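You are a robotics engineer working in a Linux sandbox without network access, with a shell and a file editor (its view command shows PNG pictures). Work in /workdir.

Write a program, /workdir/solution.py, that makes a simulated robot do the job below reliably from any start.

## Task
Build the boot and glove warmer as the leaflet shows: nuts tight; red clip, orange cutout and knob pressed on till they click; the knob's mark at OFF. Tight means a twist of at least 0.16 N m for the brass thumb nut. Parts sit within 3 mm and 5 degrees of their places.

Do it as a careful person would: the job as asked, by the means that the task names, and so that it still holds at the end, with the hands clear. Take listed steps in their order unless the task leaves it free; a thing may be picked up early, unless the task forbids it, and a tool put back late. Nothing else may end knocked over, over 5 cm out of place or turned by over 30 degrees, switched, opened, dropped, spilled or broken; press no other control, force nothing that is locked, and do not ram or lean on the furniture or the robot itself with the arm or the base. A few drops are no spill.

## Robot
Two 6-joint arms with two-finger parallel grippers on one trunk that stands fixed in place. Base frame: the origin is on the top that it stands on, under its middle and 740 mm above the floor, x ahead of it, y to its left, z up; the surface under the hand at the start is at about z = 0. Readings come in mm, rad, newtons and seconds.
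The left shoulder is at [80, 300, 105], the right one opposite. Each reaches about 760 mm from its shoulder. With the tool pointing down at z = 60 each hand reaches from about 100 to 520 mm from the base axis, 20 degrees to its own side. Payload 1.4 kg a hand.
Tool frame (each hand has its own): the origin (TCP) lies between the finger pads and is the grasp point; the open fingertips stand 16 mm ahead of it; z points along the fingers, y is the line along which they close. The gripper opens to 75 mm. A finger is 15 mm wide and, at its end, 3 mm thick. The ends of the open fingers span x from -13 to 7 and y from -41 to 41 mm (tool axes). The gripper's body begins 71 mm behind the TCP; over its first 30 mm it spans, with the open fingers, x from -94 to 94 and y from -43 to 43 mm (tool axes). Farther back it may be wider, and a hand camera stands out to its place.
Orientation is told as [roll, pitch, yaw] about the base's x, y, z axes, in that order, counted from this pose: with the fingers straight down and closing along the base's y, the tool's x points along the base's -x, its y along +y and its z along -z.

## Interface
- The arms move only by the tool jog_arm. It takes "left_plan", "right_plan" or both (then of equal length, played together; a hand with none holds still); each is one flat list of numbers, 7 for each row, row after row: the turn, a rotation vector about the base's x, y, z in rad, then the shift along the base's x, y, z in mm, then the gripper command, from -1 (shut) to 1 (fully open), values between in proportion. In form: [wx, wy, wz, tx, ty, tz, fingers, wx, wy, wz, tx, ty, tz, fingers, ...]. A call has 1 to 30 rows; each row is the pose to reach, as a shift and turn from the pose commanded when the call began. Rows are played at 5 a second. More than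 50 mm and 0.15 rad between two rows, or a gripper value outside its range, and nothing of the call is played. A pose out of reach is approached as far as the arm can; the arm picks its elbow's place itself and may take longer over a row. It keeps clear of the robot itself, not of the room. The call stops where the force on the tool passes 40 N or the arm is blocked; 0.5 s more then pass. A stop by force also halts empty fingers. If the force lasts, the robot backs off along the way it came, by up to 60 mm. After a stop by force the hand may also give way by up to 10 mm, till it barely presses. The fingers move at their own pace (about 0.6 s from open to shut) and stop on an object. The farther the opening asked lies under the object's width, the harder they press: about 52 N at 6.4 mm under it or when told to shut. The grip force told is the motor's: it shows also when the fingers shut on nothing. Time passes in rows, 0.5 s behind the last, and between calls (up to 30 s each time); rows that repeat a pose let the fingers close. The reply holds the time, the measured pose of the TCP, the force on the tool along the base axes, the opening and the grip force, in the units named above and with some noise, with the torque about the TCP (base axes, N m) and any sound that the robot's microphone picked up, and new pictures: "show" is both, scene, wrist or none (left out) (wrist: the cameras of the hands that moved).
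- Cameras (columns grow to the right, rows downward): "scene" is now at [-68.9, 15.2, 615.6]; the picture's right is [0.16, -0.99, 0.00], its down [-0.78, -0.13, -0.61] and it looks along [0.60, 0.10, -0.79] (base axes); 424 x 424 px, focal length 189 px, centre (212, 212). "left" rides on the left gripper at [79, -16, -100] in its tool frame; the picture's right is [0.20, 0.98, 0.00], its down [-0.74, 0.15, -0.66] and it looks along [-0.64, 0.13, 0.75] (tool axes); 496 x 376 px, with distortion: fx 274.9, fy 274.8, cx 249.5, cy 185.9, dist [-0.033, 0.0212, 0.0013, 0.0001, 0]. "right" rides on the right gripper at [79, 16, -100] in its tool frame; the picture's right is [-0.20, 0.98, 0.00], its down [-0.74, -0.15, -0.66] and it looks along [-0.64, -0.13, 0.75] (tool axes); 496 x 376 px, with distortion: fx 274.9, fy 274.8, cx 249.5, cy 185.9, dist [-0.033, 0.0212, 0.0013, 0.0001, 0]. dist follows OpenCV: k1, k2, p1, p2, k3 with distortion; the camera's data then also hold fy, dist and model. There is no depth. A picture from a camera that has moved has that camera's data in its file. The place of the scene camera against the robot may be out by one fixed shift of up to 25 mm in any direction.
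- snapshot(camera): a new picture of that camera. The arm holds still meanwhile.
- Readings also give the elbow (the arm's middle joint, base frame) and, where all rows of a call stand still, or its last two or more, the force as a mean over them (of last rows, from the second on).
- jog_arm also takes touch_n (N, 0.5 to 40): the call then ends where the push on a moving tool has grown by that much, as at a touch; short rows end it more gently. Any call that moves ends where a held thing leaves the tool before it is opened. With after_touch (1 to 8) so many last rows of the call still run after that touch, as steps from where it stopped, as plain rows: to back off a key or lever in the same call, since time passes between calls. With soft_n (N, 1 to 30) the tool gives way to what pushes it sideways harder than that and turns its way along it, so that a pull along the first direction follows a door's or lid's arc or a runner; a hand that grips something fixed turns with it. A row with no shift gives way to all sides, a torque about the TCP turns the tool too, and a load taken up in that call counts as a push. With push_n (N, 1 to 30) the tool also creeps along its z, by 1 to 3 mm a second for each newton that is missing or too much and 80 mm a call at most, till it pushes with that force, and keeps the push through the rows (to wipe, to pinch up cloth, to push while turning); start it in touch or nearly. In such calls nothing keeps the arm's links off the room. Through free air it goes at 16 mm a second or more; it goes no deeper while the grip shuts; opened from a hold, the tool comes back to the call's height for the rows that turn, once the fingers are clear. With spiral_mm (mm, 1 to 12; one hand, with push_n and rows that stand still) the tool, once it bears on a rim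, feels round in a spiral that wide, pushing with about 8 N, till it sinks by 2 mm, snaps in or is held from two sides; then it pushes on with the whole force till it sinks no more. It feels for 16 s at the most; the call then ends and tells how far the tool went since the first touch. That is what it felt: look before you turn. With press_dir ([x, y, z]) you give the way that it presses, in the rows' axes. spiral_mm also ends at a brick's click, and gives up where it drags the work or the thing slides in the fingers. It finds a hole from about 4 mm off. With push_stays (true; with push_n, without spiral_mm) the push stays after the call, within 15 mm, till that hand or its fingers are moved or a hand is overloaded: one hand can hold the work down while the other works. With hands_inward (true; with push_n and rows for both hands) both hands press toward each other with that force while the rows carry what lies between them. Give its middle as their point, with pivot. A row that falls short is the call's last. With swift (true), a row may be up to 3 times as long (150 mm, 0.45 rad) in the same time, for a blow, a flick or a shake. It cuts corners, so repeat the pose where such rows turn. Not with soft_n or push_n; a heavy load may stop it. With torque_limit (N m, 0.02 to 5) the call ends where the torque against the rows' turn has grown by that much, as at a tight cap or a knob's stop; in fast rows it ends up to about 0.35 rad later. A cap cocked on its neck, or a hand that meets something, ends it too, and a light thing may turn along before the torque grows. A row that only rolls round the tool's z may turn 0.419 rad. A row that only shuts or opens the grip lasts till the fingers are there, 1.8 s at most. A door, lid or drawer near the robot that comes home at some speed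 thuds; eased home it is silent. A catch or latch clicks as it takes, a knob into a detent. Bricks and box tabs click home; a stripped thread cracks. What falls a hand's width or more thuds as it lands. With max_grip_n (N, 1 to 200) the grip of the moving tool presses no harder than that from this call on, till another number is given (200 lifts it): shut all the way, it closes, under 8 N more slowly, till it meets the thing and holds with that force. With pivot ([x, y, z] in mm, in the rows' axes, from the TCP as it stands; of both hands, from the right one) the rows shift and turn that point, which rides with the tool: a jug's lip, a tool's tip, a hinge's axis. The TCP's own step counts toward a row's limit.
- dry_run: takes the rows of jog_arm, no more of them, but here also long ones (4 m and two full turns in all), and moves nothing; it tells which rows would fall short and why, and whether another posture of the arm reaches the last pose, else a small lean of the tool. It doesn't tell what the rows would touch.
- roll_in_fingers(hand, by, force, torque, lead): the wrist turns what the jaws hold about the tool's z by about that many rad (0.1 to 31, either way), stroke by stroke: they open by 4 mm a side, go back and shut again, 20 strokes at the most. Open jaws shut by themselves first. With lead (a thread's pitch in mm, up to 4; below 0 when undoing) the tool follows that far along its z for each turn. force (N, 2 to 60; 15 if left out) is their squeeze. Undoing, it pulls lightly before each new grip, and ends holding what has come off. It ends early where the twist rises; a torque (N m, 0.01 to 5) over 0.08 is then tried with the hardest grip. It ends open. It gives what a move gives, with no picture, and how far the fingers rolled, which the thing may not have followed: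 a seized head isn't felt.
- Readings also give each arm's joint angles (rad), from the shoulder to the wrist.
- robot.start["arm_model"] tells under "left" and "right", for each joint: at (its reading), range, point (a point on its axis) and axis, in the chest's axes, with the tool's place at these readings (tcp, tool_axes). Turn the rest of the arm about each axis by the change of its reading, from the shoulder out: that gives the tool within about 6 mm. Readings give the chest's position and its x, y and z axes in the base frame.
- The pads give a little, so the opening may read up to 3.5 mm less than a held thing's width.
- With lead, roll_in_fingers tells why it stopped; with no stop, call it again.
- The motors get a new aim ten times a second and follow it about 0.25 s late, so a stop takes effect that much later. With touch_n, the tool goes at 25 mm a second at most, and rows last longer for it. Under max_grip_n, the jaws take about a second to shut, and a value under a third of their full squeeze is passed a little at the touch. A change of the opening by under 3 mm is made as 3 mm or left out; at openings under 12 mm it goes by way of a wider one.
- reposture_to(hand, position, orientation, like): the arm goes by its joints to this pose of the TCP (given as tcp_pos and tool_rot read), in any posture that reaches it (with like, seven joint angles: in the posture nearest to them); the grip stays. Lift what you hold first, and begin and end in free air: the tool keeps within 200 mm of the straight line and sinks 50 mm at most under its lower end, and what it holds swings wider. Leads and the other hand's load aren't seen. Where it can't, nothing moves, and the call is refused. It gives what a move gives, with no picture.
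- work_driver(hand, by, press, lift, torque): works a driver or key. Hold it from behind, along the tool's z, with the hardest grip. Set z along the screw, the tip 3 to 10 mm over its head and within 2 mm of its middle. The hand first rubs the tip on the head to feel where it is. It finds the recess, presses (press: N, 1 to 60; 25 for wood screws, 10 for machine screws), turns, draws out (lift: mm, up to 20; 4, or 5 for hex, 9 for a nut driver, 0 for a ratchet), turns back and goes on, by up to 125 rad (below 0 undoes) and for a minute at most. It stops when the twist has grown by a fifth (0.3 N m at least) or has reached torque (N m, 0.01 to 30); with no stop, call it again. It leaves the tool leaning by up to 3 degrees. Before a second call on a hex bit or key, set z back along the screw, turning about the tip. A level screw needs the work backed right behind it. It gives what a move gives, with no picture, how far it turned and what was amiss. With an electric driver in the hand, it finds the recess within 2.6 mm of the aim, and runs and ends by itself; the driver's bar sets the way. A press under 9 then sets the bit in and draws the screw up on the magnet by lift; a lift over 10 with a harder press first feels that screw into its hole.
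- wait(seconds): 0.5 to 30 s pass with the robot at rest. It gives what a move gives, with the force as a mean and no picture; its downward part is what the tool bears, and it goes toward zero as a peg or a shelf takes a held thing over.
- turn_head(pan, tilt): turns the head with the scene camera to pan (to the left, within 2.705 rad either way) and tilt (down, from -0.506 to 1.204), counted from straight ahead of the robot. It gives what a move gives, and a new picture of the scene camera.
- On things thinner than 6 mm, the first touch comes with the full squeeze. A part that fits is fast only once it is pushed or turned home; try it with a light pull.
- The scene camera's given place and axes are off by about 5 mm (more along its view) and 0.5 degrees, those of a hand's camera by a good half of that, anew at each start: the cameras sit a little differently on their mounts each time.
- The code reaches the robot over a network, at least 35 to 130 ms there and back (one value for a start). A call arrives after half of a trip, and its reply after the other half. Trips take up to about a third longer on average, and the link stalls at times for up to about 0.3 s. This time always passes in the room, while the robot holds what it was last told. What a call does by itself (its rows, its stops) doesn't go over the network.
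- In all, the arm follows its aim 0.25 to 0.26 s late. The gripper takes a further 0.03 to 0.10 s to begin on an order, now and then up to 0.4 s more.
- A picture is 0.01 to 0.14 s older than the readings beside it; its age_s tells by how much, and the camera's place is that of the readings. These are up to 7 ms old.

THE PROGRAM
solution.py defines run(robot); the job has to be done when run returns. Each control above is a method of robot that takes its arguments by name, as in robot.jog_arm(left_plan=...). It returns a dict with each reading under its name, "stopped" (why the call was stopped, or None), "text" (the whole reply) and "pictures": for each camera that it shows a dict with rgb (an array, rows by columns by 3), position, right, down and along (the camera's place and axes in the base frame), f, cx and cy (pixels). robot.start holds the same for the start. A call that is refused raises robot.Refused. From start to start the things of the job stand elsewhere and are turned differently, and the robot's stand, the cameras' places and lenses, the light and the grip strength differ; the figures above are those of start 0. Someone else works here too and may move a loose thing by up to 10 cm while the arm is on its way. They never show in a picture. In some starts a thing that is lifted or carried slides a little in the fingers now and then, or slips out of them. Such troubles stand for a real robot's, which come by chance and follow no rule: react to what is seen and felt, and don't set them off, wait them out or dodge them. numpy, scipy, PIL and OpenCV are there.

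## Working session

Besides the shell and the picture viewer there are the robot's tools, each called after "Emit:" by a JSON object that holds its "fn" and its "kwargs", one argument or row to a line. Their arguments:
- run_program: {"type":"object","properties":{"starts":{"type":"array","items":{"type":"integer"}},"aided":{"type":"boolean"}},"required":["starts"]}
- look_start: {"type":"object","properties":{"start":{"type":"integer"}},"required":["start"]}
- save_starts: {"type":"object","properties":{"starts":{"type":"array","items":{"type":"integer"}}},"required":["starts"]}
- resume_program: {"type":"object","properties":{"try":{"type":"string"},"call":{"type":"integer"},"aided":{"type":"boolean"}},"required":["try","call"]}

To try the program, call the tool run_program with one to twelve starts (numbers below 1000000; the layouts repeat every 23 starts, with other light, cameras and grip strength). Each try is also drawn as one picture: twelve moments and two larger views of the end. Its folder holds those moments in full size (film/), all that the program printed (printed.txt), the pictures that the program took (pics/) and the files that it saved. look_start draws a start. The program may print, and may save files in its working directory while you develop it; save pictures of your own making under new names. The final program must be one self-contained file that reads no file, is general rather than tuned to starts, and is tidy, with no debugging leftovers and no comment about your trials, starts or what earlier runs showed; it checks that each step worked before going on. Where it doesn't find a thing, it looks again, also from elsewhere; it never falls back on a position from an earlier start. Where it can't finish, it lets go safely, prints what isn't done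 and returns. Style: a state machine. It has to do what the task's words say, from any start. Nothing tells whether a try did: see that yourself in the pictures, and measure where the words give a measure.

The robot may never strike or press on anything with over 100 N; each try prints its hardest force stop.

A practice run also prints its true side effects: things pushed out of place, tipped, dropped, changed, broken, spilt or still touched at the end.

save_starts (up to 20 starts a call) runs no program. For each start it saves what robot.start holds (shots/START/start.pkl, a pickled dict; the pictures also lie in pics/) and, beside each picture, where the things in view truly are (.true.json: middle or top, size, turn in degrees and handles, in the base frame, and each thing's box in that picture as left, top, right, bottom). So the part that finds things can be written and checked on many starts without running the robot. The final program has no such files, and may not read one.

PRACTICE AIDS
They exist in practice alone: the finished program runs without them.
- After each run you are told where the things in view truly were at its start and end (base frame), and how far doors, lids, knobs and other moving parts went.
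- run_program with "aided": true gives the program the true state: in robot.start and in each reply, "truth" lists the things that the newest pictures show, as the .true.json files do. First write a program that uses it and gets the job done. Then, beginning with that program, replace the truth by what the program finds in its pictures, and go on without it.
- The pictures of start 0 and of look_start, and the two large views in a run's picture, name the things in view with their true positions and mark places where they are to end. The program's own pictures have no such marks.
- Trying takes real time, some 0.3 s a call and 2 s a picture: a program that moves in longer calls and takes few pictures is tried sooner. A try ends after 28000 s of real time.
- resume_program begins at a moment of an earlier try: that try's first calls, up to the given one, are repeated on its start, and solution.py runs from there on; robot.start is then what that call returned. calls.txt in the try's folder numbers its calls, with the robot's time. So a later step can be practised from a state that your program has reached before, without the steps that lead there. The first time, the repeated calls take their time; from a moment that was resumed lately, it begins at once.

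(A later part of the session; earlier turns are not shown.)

```bash
cd /workdir && cat src/j_hands.py
```

```text
# ---------------------------------------------------------------- what the hands' cameras tell

class Missing(Setback):
    """A part isn't where it was expected."""

    def __init__(self, part):
        super().__init__(f"the {part.kind.name} isn't where it was")
        self.part = part


class Eyes:
    """Measures loose parts, held parts and seats in single pictures of a hand's camera."""

    def __init__(self, rig):
        self.rig, self.bench = rig, rig.bench

    def locate(self, view, part):
        """Notes where a loose part is."""
        things = self.bench.standing([part]) + [(TRUNK, self.rig.cal.base())]
        T = Finder([view], things, self.bench.ground(), self.rig.rng).near(part.kind, part.T)
        if T is not None:
            part.T = T
        elif view.shows(carry(part.T, part.kind.solid.dots[0]), things).mean() > 0.3:
            raise Missing(part)

    def inspect(self, view, arm):
        """Notes how the held part sits in the fingers, where it may have slid."""
        def fitted(start, info):
            outward = np.kron(np.eye(2), axes(view.tool))
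            return fit_edges([view], solid, start, outward @ info @ outward.T, things)

        if arm.emptied:
            raise Setback(f"the {arm.part.kind.name} has slipped out")
        (hold, info), solid, things = arm.belief, [(arm.part.kind.solid, HERE)], self.bench.standing()
        fit = fitted(view.tool @ hold, info)
        across = unit(np.cross(Y, at(inv(view.tool_in_camera))))
        slides = pose(np.outer(np.arange(-16, 16.1, 0.8), across), about(Y, rad(np.arange(-40, 41, 2.5)))[:, None])
        to_pads = lever(-at(hold))
        doubt = to_pads.T @ certainty((1, 4, 1), (3, 1, 3)) @ to_pads
        starts = best_starts(view, solid, fit.T, view.tool @ slides.reshape(-1, 4, 4) @ hold, things)
        slid = max((fitted(start, doubt) for start in starts), key=lambda fit: fit.support, default=fit)
        dbg('  hold', round(fit.support, 2), fit.count, deg(gap(hold, inv(view.tool) @ fit.T)), 'slid', round(slid.support, 2), slid.count, deg(gap(hold, inv(view.tool) @ slid.T)))  #DEV
        if slid.support > max(fit.support + 0.1, 0.45):
            fit, arm.belief = slid, (inv(view.tool) @ slid.T, doubt)
        arm.hold = inv(view.tool) @ fit.T
        arm.part.T = fit.T

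    def mark(self, view, T, others):
        """The pose of the knob, turned about its axis to where its mark is."""
        T = with_mark([view], T)
        return refine([view], KNOB, T, others, (0.3, 0.3, 4), 0.3).T

    def case_in(self, view, near, others):
        """The pose in which a view shows the case, fitted best near a point. Follows the case if it has slid."""
        def fitted(start, turns, shifts):
            return fit_edges([view], group, start, to_near.T @ certainty(turns, shifts) @ to_near, others)

        bench, to_near = self.bench, lever(near - at(self.bench.case))
        group = [(CASE, HERE)] + [(DECK.solid, part.step.seat) for part in bench.fitted if part.kind is DECK]
        others = [thing for thing in others if thing[0] not in (CASE, *dict(group))]
        fit = fitted(bench.case, 0.4, 1.5)
        for moves in (planar_moves(20, 2, np.arange(-8, 8.1, 1)), planar_moves(108, 4, np.arange(-12, 13, 2))):
            if fit.support < 0.55 and fit.count > 80:
                starts = best_starts(view, group, bench.case, nudged(bench.case, moves), others, 5)
                found = max((fitted(start, (0.4, 0.4, 2), (4, 4, 1.5)) for start in starts),
                            key=lambda fit: fit.support, default=fit)
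                fit = found if found.support > max(fit.support + 0.1, 0.55) and found.count > 80 else fit
        slid = norm(gap(bench.case, fit.T)[2:5] * [100, 1, 1])
        dbg('  case', round(fit.support, 2), fit.count, deg(gap(bench.case, fit.T)), 'sight', round(view.sighting.support, 2), view.sighting.count)  #DEV
        if slid > 2 and fit.support > 0.55 and fit.count > 150:
            bench.move_case(fit.T)
        return fit.T

    def seat_in(self, view, step, part):
        """The pose in which a view shows the seat of a step's part."""
        bench, riding = self.bench, [(part.kind.solid, part.T)]
        frame = self.case_in(view, at(bench.seat(step)), bench.standing([part]) + riding)
        if step.onto:
            under = min((other for other in bench.fitted if other.kind is step.onto),
                        key=lambda other: norm(at(other.step.seat) - at(step.seat)))
            info = certainty(0.1, (0.5, 0.5, 0.1)) if step.onto is DECK else certainty((1.5, 1.5, 0.1), 0.3)
            fit = fit_edges([view], [(under.kind.solid, HERE)], frame @ inv(bench.case) @ under.T, info,
                            bench.standing([part, under]) + riding)
            dbg('  under', round(fit.support, 2), fit.count, deg(gap(frame @ under.step.seat, fit.T)))  #DEV
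            under.T = bench.case @ inv(frame) @ fit.T
            frame = fit.T @ inv(under.step.seat)
        return frame @ step.seat

    def seating(self, view, part, step):
        """How a part sits on its seat: the nudge from the seat to the part, and the share of its edges that show so."""
        seat, others = self.seat_in(view, step, part), self.bench.standing([part])
        solid, raised = [(part.kind.solid, HERE)], shifted(seat, np.outer(np.arange(-2, step.depth + 3, 0.5), Z))
        starts = [shifted(seat, (at(part.T) - at(seat)) * Z), *best_starts(view, solid, seat, raised, others, 2)]
        fits = [fit_edges([view], solid, start, certainty((1.5, 1.5, 2), (0.4, 0.4, 2)), others) for start in starts]
        fit = max(fits, key=lambda fit: fit.support + 0.05 * (fit is fits[0]))
        T = self.mark(view, fit.T, others) if part.kind is KNOB else fit.T
        dbg('  seating', round(fit.support, 2), fit.count, deg(gap(seat, T)))  #DEV
        return gap(seat, T), fit.support


# ---------------------------------------------------------------- handling a part

def between_pads(kind, hold, grasp):
    """The pose that a part takes when the pads close on it."""
    if kind.round:
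        rot = aligning(axes(hold) @ Z, unit(axes(hold) @ Z * [1, 0, 1]))
    else:
        rot = aligning(axes(hold) @ axes(grasp) @ Y, Y)
    return pose(rot @ at(hold) * [1, 0, 1], rot @ axes(hold))


def unlike(A, B, kind):
    """How much two poses of a part differ: mm at its middle, or degrees / 1.5."""
    return max(norm(kind.middle_of(A) - kind.middle_of(B)), np.degrees(norm(gap(A, B)[:3])) / 1.5)


class Hands:
    """Picks parts up, sets them down and fits them, checking by sight and feel."""

    def __init__(self, rig):
        self.rig, self.bench, self.eyes = rig, rig.bench, Eyes(rig)

    def approach(self, plan):
        """Brings the hand behind its grasp and looks at the part from there."""
        rig, arm = self.rig, plan.arm
        opening = plan.source.opening(plan.width, plan.spare)
        rig.grip(arm, min(arm.asked, opening))
        rig.travel(arm, arm.joints(backed(plan.source.T @ plan.grasp, BACK)))
        rig.grip(arm, opening)
        plan.part.T = plan.source.T
        self.eyes.locate(rig.look(arm), plan.part)

    def pick(self, plan):
        rig, arm, part = self.rig, plan.arm, plan.part
        tool = part.T @ plan.grasp
        rig.glide(arm, backed(tool, 0.7 * BACK), tool)
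        rig.trim(arm, tool)
        rig.grip(arm, 0)
        dbg('  closed', arm.opening, plan.width, deg(gap(tool, arm.tool)))  #DEV
        if abs(arm.opening + 1.5 - plan.width) > 4:
            raise Setback(f"the grasp on the {part.kind.name} failed")
        arm.part, arm.width = part, plan.width
        arm.hold = between_pads(part.kind, inv(arm.tool) @ part.T, plan.grasp)
        to_pads = lever(-at(arm.hold))
        arm.belief = arm.hold, to_pads.T @ certainty((1, 2, 1), (1.0, 1.0, 0.8)) @ to_pads
        rig.glide(arm, shifted(arm.tool, LIFT * Z))
        view = rig.look(arm)
        self.eyes.inspect(view, arm)
        if part.kind is KNOB:
            arm.hold = inv(view.tool) @ self.eyes.mark(view, part.T, ())
            arm.belief = arm.hold, arm.belief[1]

    def bring(self, plan):
        """Carries the held part over its target."""
        arm = plan.arm
        goal = arm.joints(shifted(plan.target.T @ inv(arm.hold), plan.target.lift * Z))
        if leeway(goal) < 0:
            raise Setback(f"the {plan.part.kind.name} is held awkwardly")
        self.rig.travel(arm, goal, 32)

    def let_go(self, plan):
        rig, arm, part = self.rig, plan.arm, plan.part
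        rig.jog(arm, arm.q[None])
        part.T, arm.part = arm.tool @ arm.hold, None
        rig.grip(arm, plan.target.opening(arm.width, plan.spare))
        rig.glide(arm, backed(arm.tool, plan.target.back))

    def set_down(self, plan):
        rig, arm, part = self.rig, plan.arm, plan.part
        self.eyes.inspect(rig.look(arm), arm)
        tool = shifted(plan.target.T @ inv(arm.hold), -2 * Z)
        rig.glide(arm, shifted(tool, 15 * Z), tool, pace=10)
        dbg('  down', deg(gap(arm.tool, tool)))  #DEV
        self.let_go(plan)
        part.T = BARE.laid(part.kind, axes(plan.target.T), part.middle)
        self.eyes.locate(rig.look(arm), part)

    def sighted_seat(self, plan, touching=False):
        """Looks at the held part and its seat. Gives the seat where the arm's readings have it.

        A part that touches the seat's rim tells its height, which one picture leaves in doubt.
        """
        arm, step = plan.arm, plan.target.step
        view = self.rig.look(arm, learn=not touching)
        plan.part.T = view.tool @ arm.hold
        seat = step.kind.likest(self.eyes.seat_in(view, step, plan.part), plan.target.T)
        if touching:
            (hold, info), up = arm.belief, np.r_[0, 0, 0, axes(view.tool)[2]]
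            info = info + np.outer(up, up) / 0.5 ** 2
            too_high = at(view.tool @ hold)[2] - at(seat)[2] - step.depth
            arm.belief = nudged(hold, np.linalg.solve(info, -up * too_high / 0.5 ** 2)), info
        self.eyes.inspect(view, arm)
        return arm.tool @ inv(view.tool) @ seat

    @staticmethod
    def bearing(arm, seat, height, force):
        """The joints' aim that holds the part this high over its seat and pushes it down with this force."""
        T = shifted(seat, height * Z)
        q = arm.joints(T @ inv(arm.hold))
        return q + arm.bias + arm.giving(q, -force * Z, at(T))

    @staticmethod
    def height(arm, seat):
        return at(arm.tool @ arm.hold)[2] - at(seat)[2]

    def lower(self, arm, seat):
        """Lets the held part slide down as far as it goes under a light push."""
        for _ in range(12):
            before = self.height(arm, seat)
            rows = [self.bearing(arm, seat, max(before - drop, 0), 2) for drop in (2, 4, 6, 8, 8, 8)]
            self.rig.jog(arm, rows + shaking(np.r_[np.full(5, 0.024), 0]))
            dbg('  lower', deg(gap(seat, arm.tool @ arm.hold)), arm.force)  #DEV
            if not 0.3 < self.height(arm, seat) < before - 1:
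                break

    def enter(self, plan):
        """Finds the way into the seat. Gives the seat where the arm's readings have it."""
        rig, arm, depth = self.rig, plan.arm, plan.target.step.depth
        seat = self.sighted_seat(plan)
        rig.glide(arm, shifted(seat, (depth + 5) * Z) @ inv(arm.hold))
        for attempt in range(14):
            aside = 0.45 * np.sqrt(max(0, attempt - 2)) * about(Z, 2.4 * attempt) @ X
            rig.settle(arm, shifted(seat, aside + (depth + 4) * Z) @ inv(arm.hold))
            if attempt % 4 == 0:
                seat = self.sighted_seat(plan)
            dbg('  hover', deg(gap(seat, arm.tool @ arm.hold)), aside)  #DEV
            heights, forces = [3, 2, 1, 0, -0.5, -1, -1, -1, -1, -1, -1, -1], [0, 0, 0, 0, 0, 0, .5, 1, 1.5, 2, 3, 3]
            rows = [self.bearing(arm, shifted(seat, aside), depth + h, f) for h, f in zip(heights, forces)]
            rig.jog(arm, rows + shaking(np.r_[np.full(11, 0.024), 0]))
            dbg('  seek', deg(gap(seat, arm.tool @ arm.hold)), arm.force)  #DEV
            if self.height(arm, seat) < depth - 2:
                self.lower(arm, seat)
                if self.height(arm, seat) < depth - 3.5:
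                    return seat
            if attempt < 2:
                seat = self.sighted_seat(plan, touching=True)
                dbg('  touching', deg(gap(seat, arm.tool @ arm.hold)))  #DEV
        raise Setback(f"the {plan.part.kind.name} didn't find its seat")

    def press(self, arm, seat, step):
        """Pushes the held part home, harder and harder. Tells whether it clicked."""
        rig, force, rig.heard = self.rig, 4, ""
        for _ in range(16):
            before = self.height(arm, seat)
            rows = np.linspace(arm.aim, self.bearing(arm, seat, max(0, before - 1), force), 3)[1:]
            try:
                rig.jog(arm, np.vstack([rows, rows[-1] + shaking(np.r_[np.full(3, 0.02), 0])]))
            except Stop:
                rig.resync(arm)
            dbg('  push', force, deg(gap(seat, arm.tool @ arm.hold)), arm.force, sounds(rig.heard))  #DEV
            force += 4 * (self.height(arm, seat) > before - 1.5)
            if rig.clicked or force > step.push or arm.emptied:
                break
        rows = np.linspace(arm.aim, self.bearing(arm, seat, max(0, self.height(arm, seat)), 0), 5)[1:]
        rig.jog(arm, rows + shaking(np.array([0, 0.02, 0.015, 0])))
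        dbg('  eased', deg(gap(seat, arm.tool @ arm.hold)), arm.force)  #DEV
        return rig.clicked

    def fit(self, plan):
        """Puts the held part into its seat, lets go and checks how it sits."""
        arm, part, step = plan.arm, plan.part, plan.target.step
        seat = self.enter(plan)
        if not self.press(arm, seat, step) and step.clicks:
            raise Setback(f"the {part.kind.name} didn't click")
        self.let_go(plan)
        miss, support = self.eyes.seating(self.rig.look(arm), part, step)
        part.T = self.bench.seat(step) if part.kind is not NUT else shifted(self.bench.seat(step), miss[5] * Z)
        part.step = step

    def withdraw(self, arm):
        """Gets a hand clear of what it is near. Gives the part that it has lost, if any."""
        rig, lost = self.rig, arm.part if arm.emptied else None
        if arm.adrift:
            rig.resync(arm)
        if lost:
            lost.T, arm.part = arm.tool @ arm.hold, None
        if not arm.part and not arm.asked:
            rig.grip(arm, min(WIDEST, arm.opening + 10))
        if arm.room(arm.q[None], self.bench.obstacles(arm, [lost]), 12) < 12:
            rig.glide(arm, shifted(arm.tool, 45 * Z) if arm.part else backed(arm.tool, BACK))
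        return lost


# ---------------------------------------------------------------- turning a fitted part

class Turning:
    """A grasp from straight above on the nut or the knob, with the arm that can turn it farthest."""
    OPENING, SQUEEZE, LEAD = 44.0, 15.0, 1.25

    def __init__(self, rig, part):
        self.rig, self.part, self.eyes = rig, part, Eyes(rig)
        angles, things, choices = rad(np.arange(-360, 361, 3.0)), rig.bench.obstacles(without=[part]), []
        for arm in rig.arms:
            q = arm.joints(np.array([self.tool(angles), backed(self.tool(angles), 28)]))
            free = leeway(q).min(0) > 0.08
            free[free] = arm.room(q[0, free], things, 5, self.OPENING) > 1.5
            for first, last in np.flatnonzero(np.diff(np.r_[0, free, 0])).reshape(-1, 2):
                worth = angles[last - 1] - angles[first] - norm(arm.root - part.middle) / 200
                choices.append((worth, arm, angles[first], angles[last - 1]))
        if not choices:
            raise Setback(f"no hand can turn the {part.kind.name}")
        _, self.arm, self.low, self.high = max(choices, key=lambda choice: choice[0])
        self.middle = (self.low + self.high) / 2

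    def tool(self, angle):
        return pose(at(self.part.T) + 21 * Z, about(Z, angle) @ DOWN)

    def sight(self):
        """Looks at the part. Gives the nudge from its seat to where it is."""
        arm, part = self.arm, self.part
        view = self.rig.look(arm, learn=False)
        miss, support = self.eyes.seating(view, part, part.step)
        if support < 0.35:
            raise Missing(part)
        part.T = shifted(self.rig.bench.seat(part.step), miss[5] * Z)
        return miss

    def reach(self, angle):
        """Brings the open fingers round the part."""
        self.rig.grip(self.arm, self.OPENING)
        self.rig.travel(self.arm, self.arm.joints(backed(self.tool(angle), 28)))
        self.sight()
        self.rig.glide(self.arm, self.tool(angle))

    def stroke(self, angle, lead=0.0):
        """Grips the part and turns it by an angle, unless it stops before. Tells whether it went all the way."""
        rig, arm = self.rig, self.arm
        rig.grip(arm, 0, self.SQUEEZE)
        if abs(arm.opening + 1.5 - self.part.kind.size[0]) > 4:
            raise Setback(f"the grasp on the {self.part.kind.name} failed")
        axis, turns = pose(at(self.part.T)), np.linspace(0, angle, int(abs(angle) / 0.12) + 2)[1:]
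        path = axis @ pose(np.outer(turns * lead / (2 * np.pi), Z), about(Z, turns)) @ inv(axis) @ arm.tool_at(arm.q)
        try:
            for q in np.array_split(arm.joints(path), len(path) // 20 + 1):
                rig.follow(arm, q, arm.giving(np.vstack([q, q[-1]]), -3 * Z, at(axis)), torque_limit=0.2)
        except Stop:
            rig.resync(arm)
            return False
        return True

    def bears(self, twist):
        """Twists the gripped nut with the wrist's own springiness. Tells whether it comes to stand under that."""
        rig, arm = self.rig, self.arm
        rig.jog(arm, arm.aim[None], max_grip_n=200)
        for _ in range(5):
            before = arm.q
            aim = before + arm.giving(before, -3 * Z, at(self.part.T)) - np.eye(6)[5] * 1000 * twist / STIFFNESS[5]
            if leeway(aim) < 0:
                break
            rig.jog(arm, [aim] * 3)
            dbg('  twist', (arm.q - before) * 1000, arm.moment, sounds(rig.heard[-1500:]))  #DEV
            if before[5] - arm.q[5] < 0.004:
                return True
        return False

    def swing_back(self):
        self.rig.grip(self.arm, self.OPENING)
        angle = self.middle + wrap(heading(axes(self.arm.tool) @ DOWN @ X) - self.middle)
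        angles = np.linspace(angle, self.high, int(abs(self.high - angle) / 0.27) + 2)[1:]
        self.rig.follow(self.arm, self.arm.joints(self.tool(angles)), swift=True)

    def leave(self):
        self.rig.jog(self.arm, self.arm.q[None])
        self.rig.grip(self.arm, self.OPENING)
        self.rig.glide(self.arm, backed(self.arm.tool, 30))

    def tighten(self):
        """Runs the nut down its stud, stroke by stroke, and twists it tight."""
        self.reach(self.high)
        for _ in range(int(60 / (self.high - self.low + 0.1)) + 1):
            ran = self.stroke(self.low + 0.05 - self.high, self.LEAD)
            if at(self.part.T)[2] < DECK_TOP + (0.3 if ran else 2.5) and self.bears(0.45):
                self.leave()
                self.sight()
                return
            self.swing_back()
            self.sight()
        raise Setback("the nut doesn't come tight")

    def zero(self):
        """Turns the knob till its mark is at OFF."""
        for _ in range(3):
            self.reach(self.middle)
            self.stroke(-self.sight()[2])
            self.leave()
            if abs(self.sight()[2]) < rad(3):
                return
        raise Setback("the knob's mark doesn't come to OFF")
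```

```bash
cd /workdir && cat src/a_head.py src/c_models.py
```

```text
"""Builds the boot and glove warmer with two arms.

Units are mm, rad, N and s. A pose is a 4 x 4 matrix; most helpers also take stacks of them.
"""
import itertools
from collections import Counter
from dataclasses import dataclass, field
from functools import cache, cached_property, lru_cache

import cv2
import numpy as np
from scipy.sparse.csgraph import dijkstra
from scipy.spatial import ConvexHull
from scipy.spatial.transform import Rotation

X, Y, Z = np.eye(3)
HERE = np.eye(4)
rad = np.radians


# ---------------------------------------------------------------- poses

def norm(v):
    return np.linalg.norm(v, axis=-1)


def unit(v):
    return v / np.maximum(norm(v), 1e-9)[..., None]


def turn(rotvec):
    """Rotation matrices of rotation vectors."""
    rotvec = np.array(rotvec, float)
    return Rotation.from_rotvec(rotvec.reshape(-1, 3)).as_matrix().reshape(rotvec.shape + (3,))


def about(axis, angle):
    return turn(np.multiply.outer(angle, axis))


def rotvec_of(rot):
    return Rotation.from_matrix(np.array(rot).reshape(-1, 3, 3)).as_rotvec().reshape(rot.shape[:-1])


def pose(place=(0, 0, 0), rot=np.eye(3)):
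    place = np.asarray(place, float)
    out = np.zeros(np.broadcast_shapes(place.shape[:-1], rot.shape[:-2]) + (4, 4))
    out[..., :3, :3], out[..., :3, 3], out[..., 3, 3] = rot, place, 1
    return out


def at(T):
    return T[..., :3, 3]


def axes(T):
    return T[..., :3, :3]


def inv(T):
    back = np.swapaxes(axes(T), -1, -2)
    return pose(-(back @ at(T)[..., None])[..., 0], back)


def carry(T, points):
    """Points (n, 3) of a frame, in the frame that holds its pose."""
    return np.asarray(points, float) @ np.swapaxes(axes(T), -1, -2) + at(T)[..., None, :]


def shifted(T, shift):
    return pose(at(T) + shift, axes(T))


def nudged(T, step):
    """The pose turned about its own origin by step[:3] and shifted by step[3:], in the outer axes."""
    return pose(at(T) + step[..., 3:], turn(step[..., :3]) @ axes(T))


def gap(A, B):
    """The step that nudges A into B."""
    return np.concatenate([rotvec_of(axes(B) @ np.swapaxes(axes(A), -1, -2)), at(B) - at(A)], -1)


def planar_moves(reach, step, yaws):
    """A grid of nudges in the level plane."""
    spread = np.arange(-reach, reach + 1, step)
    return np.array(list(itertools.product([0], [0], rad(yaws), spread, spread, [0])))


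def aligning(a, b):
    """The smallest rotation that takes direction a to direction b."""
    axis = np.cross(a, b + 1e-7 * np.roll(a, 1) + 1e-7 * X)
    return about(unit(axis), np.arctan2(norm(axis), a @ b))


def heading(v):
    return np.arctan2(v[..., 1], v[..., 0])


def wrap(angle):
    return (angle + np.pi) % (2 * np.pi) - np.pi


# ---------------------------------------------------------------- arm kinematics

HANDS = ("left", "right")
SIDE = {"left": 1, "right": -1}
DOWN = np.diag([-1.0, 1.0, -1.0])
SHOULDER = np.array([20.0, 0, 105])
UPPER_ARM = np.array([0, 0, 264.0])
FOREARM = np.array([245.0, 0, 60])
WRIST = np.array([0, 0, -74.0])
HAND = np.array([-44.0, 0, -166.3])
JOINT_MIN = np.array([-2.5, -1.45, 0.34, -1.53, -1.45, -2.04])
JOINT_MAX = np.array([2.5, 2.0, 2.95, 1.53, 1.45, 2.04])


def base_of(hand):
    return np.array([60.0, 300 * SIDE[hand], 0])


def linkage(hand, q):
    """Tool pose, a point on each joint's axis and the axes. Joints count alike on both arms."""
    q = np.asarray(q, float)
    swing = about(Z, q[..., 0])
    upper = swing @ about(Y, q[..., 1])
    fore = upper @ about(Y, q[..., 2] - np.pi / 2)
    wrist = fore @ about(Y, q[..., 3] - np.pi / 2)
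    yawed = wrist @ about(X, q[..., 4])
    rolled = yawed @ about(Z, q[..., 5])
    root = np.broadcast_to(base_of(hand), q.shape[:-1] + (3,))
    shoulder = root + swing @ SHOULDER
    elbow = shoulder + upper @ UPPER_ARM
    bend = elbow + fore @ FOREARM
    centre = bend + wrist @ WRIST
    points = np.stack([root, shoulder, elbow, bend, centre, centre], -2)
    dirs = np.stack([swing @ Z, swing @ Y, swing @ Y, swing @ Y, wrist @ X, yawed @ Z], -2)
    return pose(centre + rolled @ HAND, rolled @ DOWN), points, dirs


def forward(hand, q):
    return linkage(hand, q)[0]


def jacobian(hand, q, point=None):
    """Turn and shift of a point that rides on the tool (default: the TCP), for each joint."""
    tool, points, dirs = linkage(hand, q)
    point = at(tool) if point is None else point
    return np.swapaxes(np.concatenate([dirs, np.cross(dirs, point[..., None, :] - points)], -1), -1, -2)


def inverse(hand, T):
    """Joint angles for tool poses; the elbow's angle is 0 where a pose is out of reach."""
    rolled = axes(T) @ DOWN
    centre = at(T) - rolled @ HAND - base_of(hand)
    swing = heading(centre)
    rest = about(Z, -swing) @ rolled
    pitch = np.arctan2(rest[..., 0, 2], rest[..., 2, 2])
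    out = norm(centre[..., :2]) - WRIST[2] * np.sin(pitch) - SHOULDER[0]
    up = centre[..., 2] - WRIST[2] * np.cos(pitch) - SHOULDER[2]
    a, b = norm(UPPER_ARM), norm(FOREARM)
    cosine = (out ** 2 + up ** 2 - a * a - b * b) / (2 * a * b)
    bent = np.arccos(np.clip(cosine, -1, 1))
    shoulder = np.arctan2(out, up) - np.arctan2(b * np.sin(bent), a + b * np.cos(bent))
    elbow = bent + np.arctan2(FOREARM[2], FOREARM[0])
    return np.stack([swing, shoulder, np.where(cosine < 1, elbow, 0), wrap(pitch + np.pi - shoulder - elbow),
                     -np.arcsin(np.clip(rest[..., 1, 2], -1, 1)), np.arctan2(rest[..., 1, 0], rest[..., 1, 1])], -1)


def weight_torque(hand, q):
    """The torque (N m) that the arm's own weight puts on each joint."""
    tool, points, dirs = linkage(hand, q)
    middles = (points[..., 1:4, :] + points[..., 2:5, :]) / 2
    masses = np.concatenate([middles, carry(tool, [[-44, 0, -131], [-25, 0, -85]])], -2)
    weights = np.array([1.47, 0.98, 0.47, 0.4, 0.75]) * 9.81e-3 * (np.arange(1, 6) >= np.arange(6)[:, None])
    levers = np.einsum("jm,...mk->...jk", weights, masses) - weights.sum(1)[:, None] * points
    return (np.cross(levers, -Z) * dirs).sum(-1)


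# ---------------------------------------------------------------- the fixtures, in the frame of the case's middle

BOARD_TOP = 6.0
FLOOR, RIM, CONSOLE_TOP, GUIDE_TOP, STUD_TOP = 12.0, 66.0, 36.0, 28.0, 88.0
SPINDLE, SOCKET, SHAFT = (0, 62), (54, 5), (-110, 0)
STUDS = ((0, 108), (0, -108))
HEATER_SLOT, DUST_SLOT, CHARCOAL_SLOT = (5, 12.6), (-36, 6.6), (-72, 8.6)
TABLE, WITHIN_REACH = np.array([[-410, -605], [380, 605]]), np.array([[-380, -605], [300, 605]])


def case_solid():
    pieces = [Box((-130, -80), (-65, 65), (BOARD_TOP, CONSOLE_TOP), "white", fillet=1.0),
              Box((-127, -82), (-60, 60), (CONSOLE_TOP - 0.01, CONSOLE_TOP), "black", solid=False),
              Box((-76, 76), (-126, 126), (BOARD_TOP, FLOOR), "silver", drawn=False),
              Tube(14, (FLOOR, 22), xy=SPINDLE), Tube(3, (22, 56), xy=SPINDLE),
              Tube(11.5, (FLOOR, 22), bore=8.5, xy=SOCKET), Tube(3, (CONSOLE_TOP, 46), xy=SHAFT)]
    for s in (-1, 1):
        pieces += [Box((76 * s, 80 * s), (-120, 120), (BOARD_TOP, RIM), "white", fillet=1.0),
                   Box((-70, 70), (126 * s, 130 * s), (BOARD_TOP, RIM), "white", fillet=1.0)]
        pieces += [Tube(10, (BOARD_TOP, RIM), "white", xy=(70 * s, 120 * t), drawn=False) for t in (-1, 1)]
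        for y, half in (HEATER_SLOT, DUST_SLOT, CHARCOAL_SLOT):
            pieces.append(Box((28.6 * s, 31.6 * s), (y - half - 3, y + half + 3), (FLOOR, GUIDE_TOP), "white"))
            pieces += [Box((12.4 * s, 28.6 * s), (y + half * t, y + (half + 3) * t), (FLOOR, GUIDE_TOP), "white")
                       for t in (-1, 1)]
    for stud in STUDS:
        pieces += [Tube(7, (FLOOR, RIM), xy=stud), Tube(4, (RIM, STUD_TOP), xy=stud)]
    return Solid(*pieces, spacing=3.0)


CASE = case_solid()
BULK = Solid(Box((-80, 80), (-130, 130), (0, RIM)))
BOARD = Solid(Box((-155, 155), (-425, 425), (0, BOARD_TOP), "board"), spacing=8.0)
PEGS = Solid(*[Tube(radius, (BOARD_TOP, 22), "black", xy=(120, y), fillet=1.0)
               for y, radius in ((180, 9.3), (250, 9.3), (320, 12.3), (390, 12.3))])

# The leaflet leans back on its stand; its frame lies under the middle of its lower edge.
LEANING = pose((0, 0, 6), about(Y, rad(30)))
SHEET = Solid(Box((0, 3), (-210, 210), (0, 297), "white"), spacing=10.0)
LEAFLET = Solid(Hull([(x, y, z) for y in (-213, 213) for x, z in ((-5, 0), (-3, 8), (147, 267), (190, 0))]))
LEAFLET_PLACE = pose((174, 0, 0))

# The head's post and the arms' feet, in the base frame.
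TRUNK = Solid(Tube(48, (0, 30)), Box((-110, 25), (-30, 30), (0, 700)),
              *[piece for side in (-1, 1) for piece in (Box((22, 96), (198 * side, 402 * side), (0, 22)),
                                                        Tube(58, (0, 140), xy=(60, 300 * side)))])


# ---------------------------------------------------------------- the hand

# A finger in sections: tool z, front and back along tool x, thickness.
FINGER = np.array([[16.5, 6.5, -6, 2.8], [-12, 6.5, -25, 6.6], [-48, 7, -58, 23], [-64, 8.5, -94, 24]])
WIDEST = 75.0


def hand_solid(opening):
    pieces = [Hull(list(itertools.product((8.5, -94), (-62, 62), (-63, -100))))]
    for side, k in itertools.product((-1, 1), range(len(FINGER) - 1)):
        pieces.append(Hull([(x, side * (opening / 2 + y), z) for z, front, back, thick in FINGER[k:k + 2]
                            for x in (front, back) for y in (0, thick)]))
    return Solid(*pieces)


@cache
def hand_balls(hand, opening):
    """Rows of centre and radius that fill the hand, in the tool's frame."""
    balls = []
    for z in (15, 11, 7, 2, -3, -9, -15, -22, -30, -39, -49, -58):
        front, back, thick = (np.interp(-z, -FINGER[:, 0], column) for column in FINGER.T[1:])
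        count = int((front - back - thick) / max(4.5, 0.7 * thick)) + 2
        balls += [(x, side * (opening + thick) / 2, z, thick / 2) for side in (-1, 1)
                  for x in np.linspace(back + thick / 2, front - thick / 2, count)]
    half = max(46, opening / 2 + 24)
    balls += [(x, y, -82, 19) for x in (-76, -54, -32, -10) for y in np.linspace(18 - half, half - 18, 4)]
    balls += [(x, y, z, 4) for x in (-91, 6) for y in np.linspace(3 - half, half - 3, 5) for z in (-67, -97)]
    lens, side = np.array([79, -16 * SIDE[hand], -100]), SIDE[hand]
    sides = np.array([[0.2 * side, 0.98, 0], [-0.74, 0.15 * side, -0.66], [-0.64, 0.13 * side, 0.75]])
    balls += [(*(lens + np.array(corner) @ sides), 9)
              for corner in itertools.product((-15, 0, 15), (-15, 0, 15), (-5, -19))]
    balls += [(-44, 0, -122, 44), (-44, 0, -166, 50), (10, -6 * side, -118, 26), (48, -12 * side, -120, 26)]
    return np.array(balls)


def arm_balls(hand, q, opening, load=None):
    """Centres (..., n, 3) and radii of the balls that fill an arm, its hand and a load (balls in the tool's frame)."""
    tool, joints, _ = linkage(hand, q)
    riding = hand_balls(hand, round(opening))
    riding = riding if load is None else np.vstack([riding, load])
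    shares = np.array([[0.4, 0.6, 0, 0], [0, 1, 0, 0], [0, 0.75, 0.25, 0], [0, 0.5, 0.5, 0], [0, 0.25, 0.75, 0],
                       [0, 0, 1, 0]])
    centres = np.concatenate([shares @ joints[..., 1:5, :], carry(tool, riding[:, :3])], -2)
    return centres, np.r_[[50, 70, 60, 55, 50, 48], riding[:, 3]]


# ---------------------------------------------------------------- the parts, each upright on its own origin

UPRIGHT, UPSIDE_DOWN, ON_ITS_SIDE, ON_ITS_END = np.eye(3), about(X, np.pi), about(X, np.pi / 2), about(Y, np.pi / 2)
ALL_ROUND = about(Z, rad(np.arange(0, 360, 15)))
HALF_TURNS = np.array([np.eye(3), about(Z, np.pi), about(X, np.pi), about(Y, np.pi)])


class Kind:
    """A kind of part: its solid, the turns that leave it alike, the ways it can lie and be held.

    A hold is a direction of closing (a turn about the part's z), a width, heights on the part's axis and depths
    in the fingers. The grasps come as an array of tool poses: one row for each way of holding, with its alike copies.
    """

    def __init__(self, name, solid, alike, rests, holds, pitches=np.arange(-135, 136, 7.5)):
        self.name, self.solid, self.rests, self.holds, self.pitches = name, solid, rests, holds, pitches
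        self.colour = solid.pieces[0].colour
        self.middle = (solid.lo + solid.hi) / 2
        self.size = solid.hi - solid.lo
        self.round = isinstance(solid.pieces[0], Tube)
        self.alike = pose(self.middle - alike @ self.middle, alike)

    @cached_property
    def grasps(self):
        """Tool poses in the part's frame, widths and costs."""
        rows = []
        for yaw, width, heights, depths in self.holds:
            for height, depth, pitch in itertools.product(heights, depths, rad(self.pitches)):
                rot = about(Z, yaw) @ about(Y, pitch) @ DOWN
                tool = pose(height * Z - rot @ (-1.5, 0, depth), rot)
                balls = hand_balls("left", round(width + 8))
                if (self.solid.distance(carry(tool, balls[:, :3])) - balls[:, 3]).min() > 2:
                    rows.append((self.alike @ tool, width, 0.03 * depth + 0.1 * heights.index(height)))
        return tuple(np.array(column) for column in zip(*rows))

    def likest(self, T, wanted):
        """Of the poses that look like T, the nearest to the wanted one."""
        if len(self.alike) >= len(ALL_ROUND):
            copies = T @ self.alike[::len(ALL_ROUND)]
            copies = np.array([pose(at(T), aligning(axes(wanted) @ Z, axes(T) @ Z) @ axes(wanted)) for T in copies])
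        else:
            copies = T @ self.alike
        return copies[norm(gap(wanted, copies)[:, :3]).argmin()]

    def middle_of(self, T):
        return carry(T, [self.middle])[..., 0, :]


def block(name, colour, thickness, height, face):
    solid = Solid(Box((-28, 28), (-thickness / 2, thickness / 2), (0, height), colour, fillet=1.0),
                  Box((-24.5, 24.5), (-thickness / 2 - 0.02, thickness / 2 + 0.02), (3.5, height - 3.5), face,
                      drawn=False, solid=False))
    holds = [(0, thickness, [height - 12, height - 6], [6]),
             (np.pi / 2, 56, [height - 12, height / 2], [6, 11, 14, 16])]
    return Kind(name, solid, HALF_TURNS, (UPRIGHT, ON_ITS_SIDE, ON_ITS_END), holds)


def pipe(name, radius, length):
    solid = Solid(Tube(radius, (0, length), "white", bore=radius - 3, fillet=1.0), spacing=3.0)
    holds = [(0, 2 * radius, [length - 14, length - 35, length / 2], [2, 10])]
    return Kind(name, solid, np.concatenate([ALL_ROUND, ALL_ROUND @ UPSIDE_DOWN]), (UPRIGHT, ON_ITS_SIDE), holds)


def nozzle(name, colour, radius):
    solid = Solid(Tube(radius, (0, 52), colour, fillet=0.5, dome=radius - 1.5),
                  Tube(radius - 3.5, (-0.02, 0), solid=False))
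    return Kind(name, solid, ALL_ROUND, (UPRIGHT, ON_ITS_SIDE), [(0, 2 * radius, [27, 18], [2, 9])])


EVERY_WAY = (UPRIGHT, ON_ITS_SIDE, UPSIDE_DOWN)
CUTOUT = Kind("orange cutout", Solid(Tube(8, (0, 30), "orange", fillet=0.5, dome=1.5),
                                     Tube(8.02, (1, 9), "silver", solid=False), spacing=1.5),
              ALL_ROUND, EVERY_WAY, [(0, 16, [22, 26, 15], [8, 11, 13])])
FAN = Kind("fan wheel", Solid(Tube(28, (26.5, 28), "white", bore=20), Tube(28, (0, 1.5), "white"),
                              Tube(8.7, (1.5, 28), "white", bore=3.7), Tube(27, (1.5, 26.5), bore=21, drawn=False)),
           ALL_ROUND, EVERY_WAY, [(0, 56, [16, 21], [6, 11])])
HEATER = block("heater", "copper", 24, 40, "silver")
CLIP = Kind("red clip", Solid(Tube(8, (0, 12), "red", fillet=1.0), Tube(3, (-0.02, 0), "black", solid=False),
                              spacing=1.5),
            ALL_ROUND, EVERY_WAY, [(0, 16, [7, 9], [11, 13])])
DUST_FILTER = block("dust filter", "green", 12, 46, "white")
CHARCOAL_FILTER = block("charcoal filter", "black", 16, 46, "black")
DECK_TOP = RIM + 6
LONG_SOCKETS, SHORT_SOCKETS = ((42, 52), (42, -52)), ((-42, 52), (-42, -52))
DECK = Kind("deck", Solid(Box((-80, 80), (-130, 130), (0, 6), "black"),
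                          Box((-7, 7), (-22, 22), (6, 32), "black", fillet=2.5, drawn=False),
                          *[Tube(20, (6, 26), "blue", bore=16.5, xy=xy, fillet=0.5) for xy in LONG_SOCKETS],
                          *[Tube(17, (6, 26), "yellow", bore=13.5, xy=xy, fillet=0.5) for xy in SHORT_SOCKETS],
                          *[Tube(4.7, (5.99, 6), xy=xy, solid=False) for xy in STUDS], spacing=3.5),
            HALF_TURNS[:1], (UPRIGHT,), [(yaw, 14, [21], [6]) for yaw in (np.pi / 2, -np.pi / 2)],
            np.arange(-45, 46, 7.5))
KNOB = Kind("knob", Solid(Tube(13.8, (0, 19), "white", fillet=0.5), Tube(3, (-0.02, 0), "black", solid=False),
                          Box((1.5, 13), (-1.3, 1.3), (18.99, 19.02), "red", solid=False), spacing=2.0),
            HALF_TURNS[:1], EVERY_WAY, [(yaw, 28, [11], [10]) for yaw in rad(np.arange(0, 360, 15))],
            np.arange(-135, 136, 15))
NUT = Kind("thumb nut", Solid(Tube(14.8, (5, 16), "brass", bore=4.2, fillet=0.5), Tube(10, (0, 5), "brass", bore=4.2),
                              spacing=2.0),
           ALL_ROUND, EVERY_WAY, [(0, 30, [10], [10, 13])])
SHORT_PIPE, LONG_PIPE = pipe("short pipe", 13, 90), pipe("long pipe", 16, 150)
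YELLOW_NOZZLE, BLUE_NOZZLE = nozzle("yellow nozzle", "yellow", 17), nozzle("blue nozzle", "blue", 20)


@dataclass(eq=False)
class Step:
    """A part to fit: its seat in the case's frame, how deep it goes in, the push that takes it home and the kind
    of part that takes it, where that isn't the case."""
    kind: Kind
    seat: np.ndarray
    depth: float
    push: float
    onto: Kind = None

    @property
    def clicks(self):
        return self.kind in (CUTOUT, CLIP, KNOB)


NOZZLE_DEPTH = 20.0
STEPS = [Step(CUTOUT, pose((*SOCKET, FLOOR)), 10, 28),
         Step(FAN, pose((*SPINDLE, 22)), 34, 8),
         Step(HEATER, pose((0, HEATER_SLOT[0], FLOOR)), 16, 8),
         Step(CLIP, pose((*SPINDLE, 50)), 6, 28),
         Step(DUST_FILTER, pose((0, DUST_SLOT[0], FLOOR)), 16, 8),
         Step(CHARCOAL_FILTER, pose((0, CHARCOAL_SLOT[0], FLOOR)), 16, 8),
         Step(DECK, pose((0, 0, RIM)), 22, 5),
         Step(KNOB, pose((*SHAFT, CONSOLE_TOP)), 10, 28),
         *[Step(NUT, pose((*xy, DECK_TOP)), 18, 3) for xy in STUDS],
         *[Step(SHORT_PIPE, pose((*xy, DECK_TOP)), 20, 20, DECK) for xy in SHORT_SOCKETS],
         *[Step(LONG_PIPE, pose((*xy, DECK_TOP)), 20, 20, DECK) for xy in LONG_SOCKETS],
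         *[Step(YELLOW_NOZZLE, pose((*xy, DECK_TOP + 90 - NOZZLE_DEPTH)), NOZZLE_DEPTH, 20, SHORT_PIPE)
           for xy in SHORT_SOCKETS],
         *[Step(BLUE_NOZZLE, pose((*xy, DECK_TOP + 150 - NOZZLE_DEPTH)), NOZZLE_DEPTH, 20, LONG_PIPE)
           for xy in LONG_SOCKETS]]
KIT = Counter(step.kind for step in STEPS)
```

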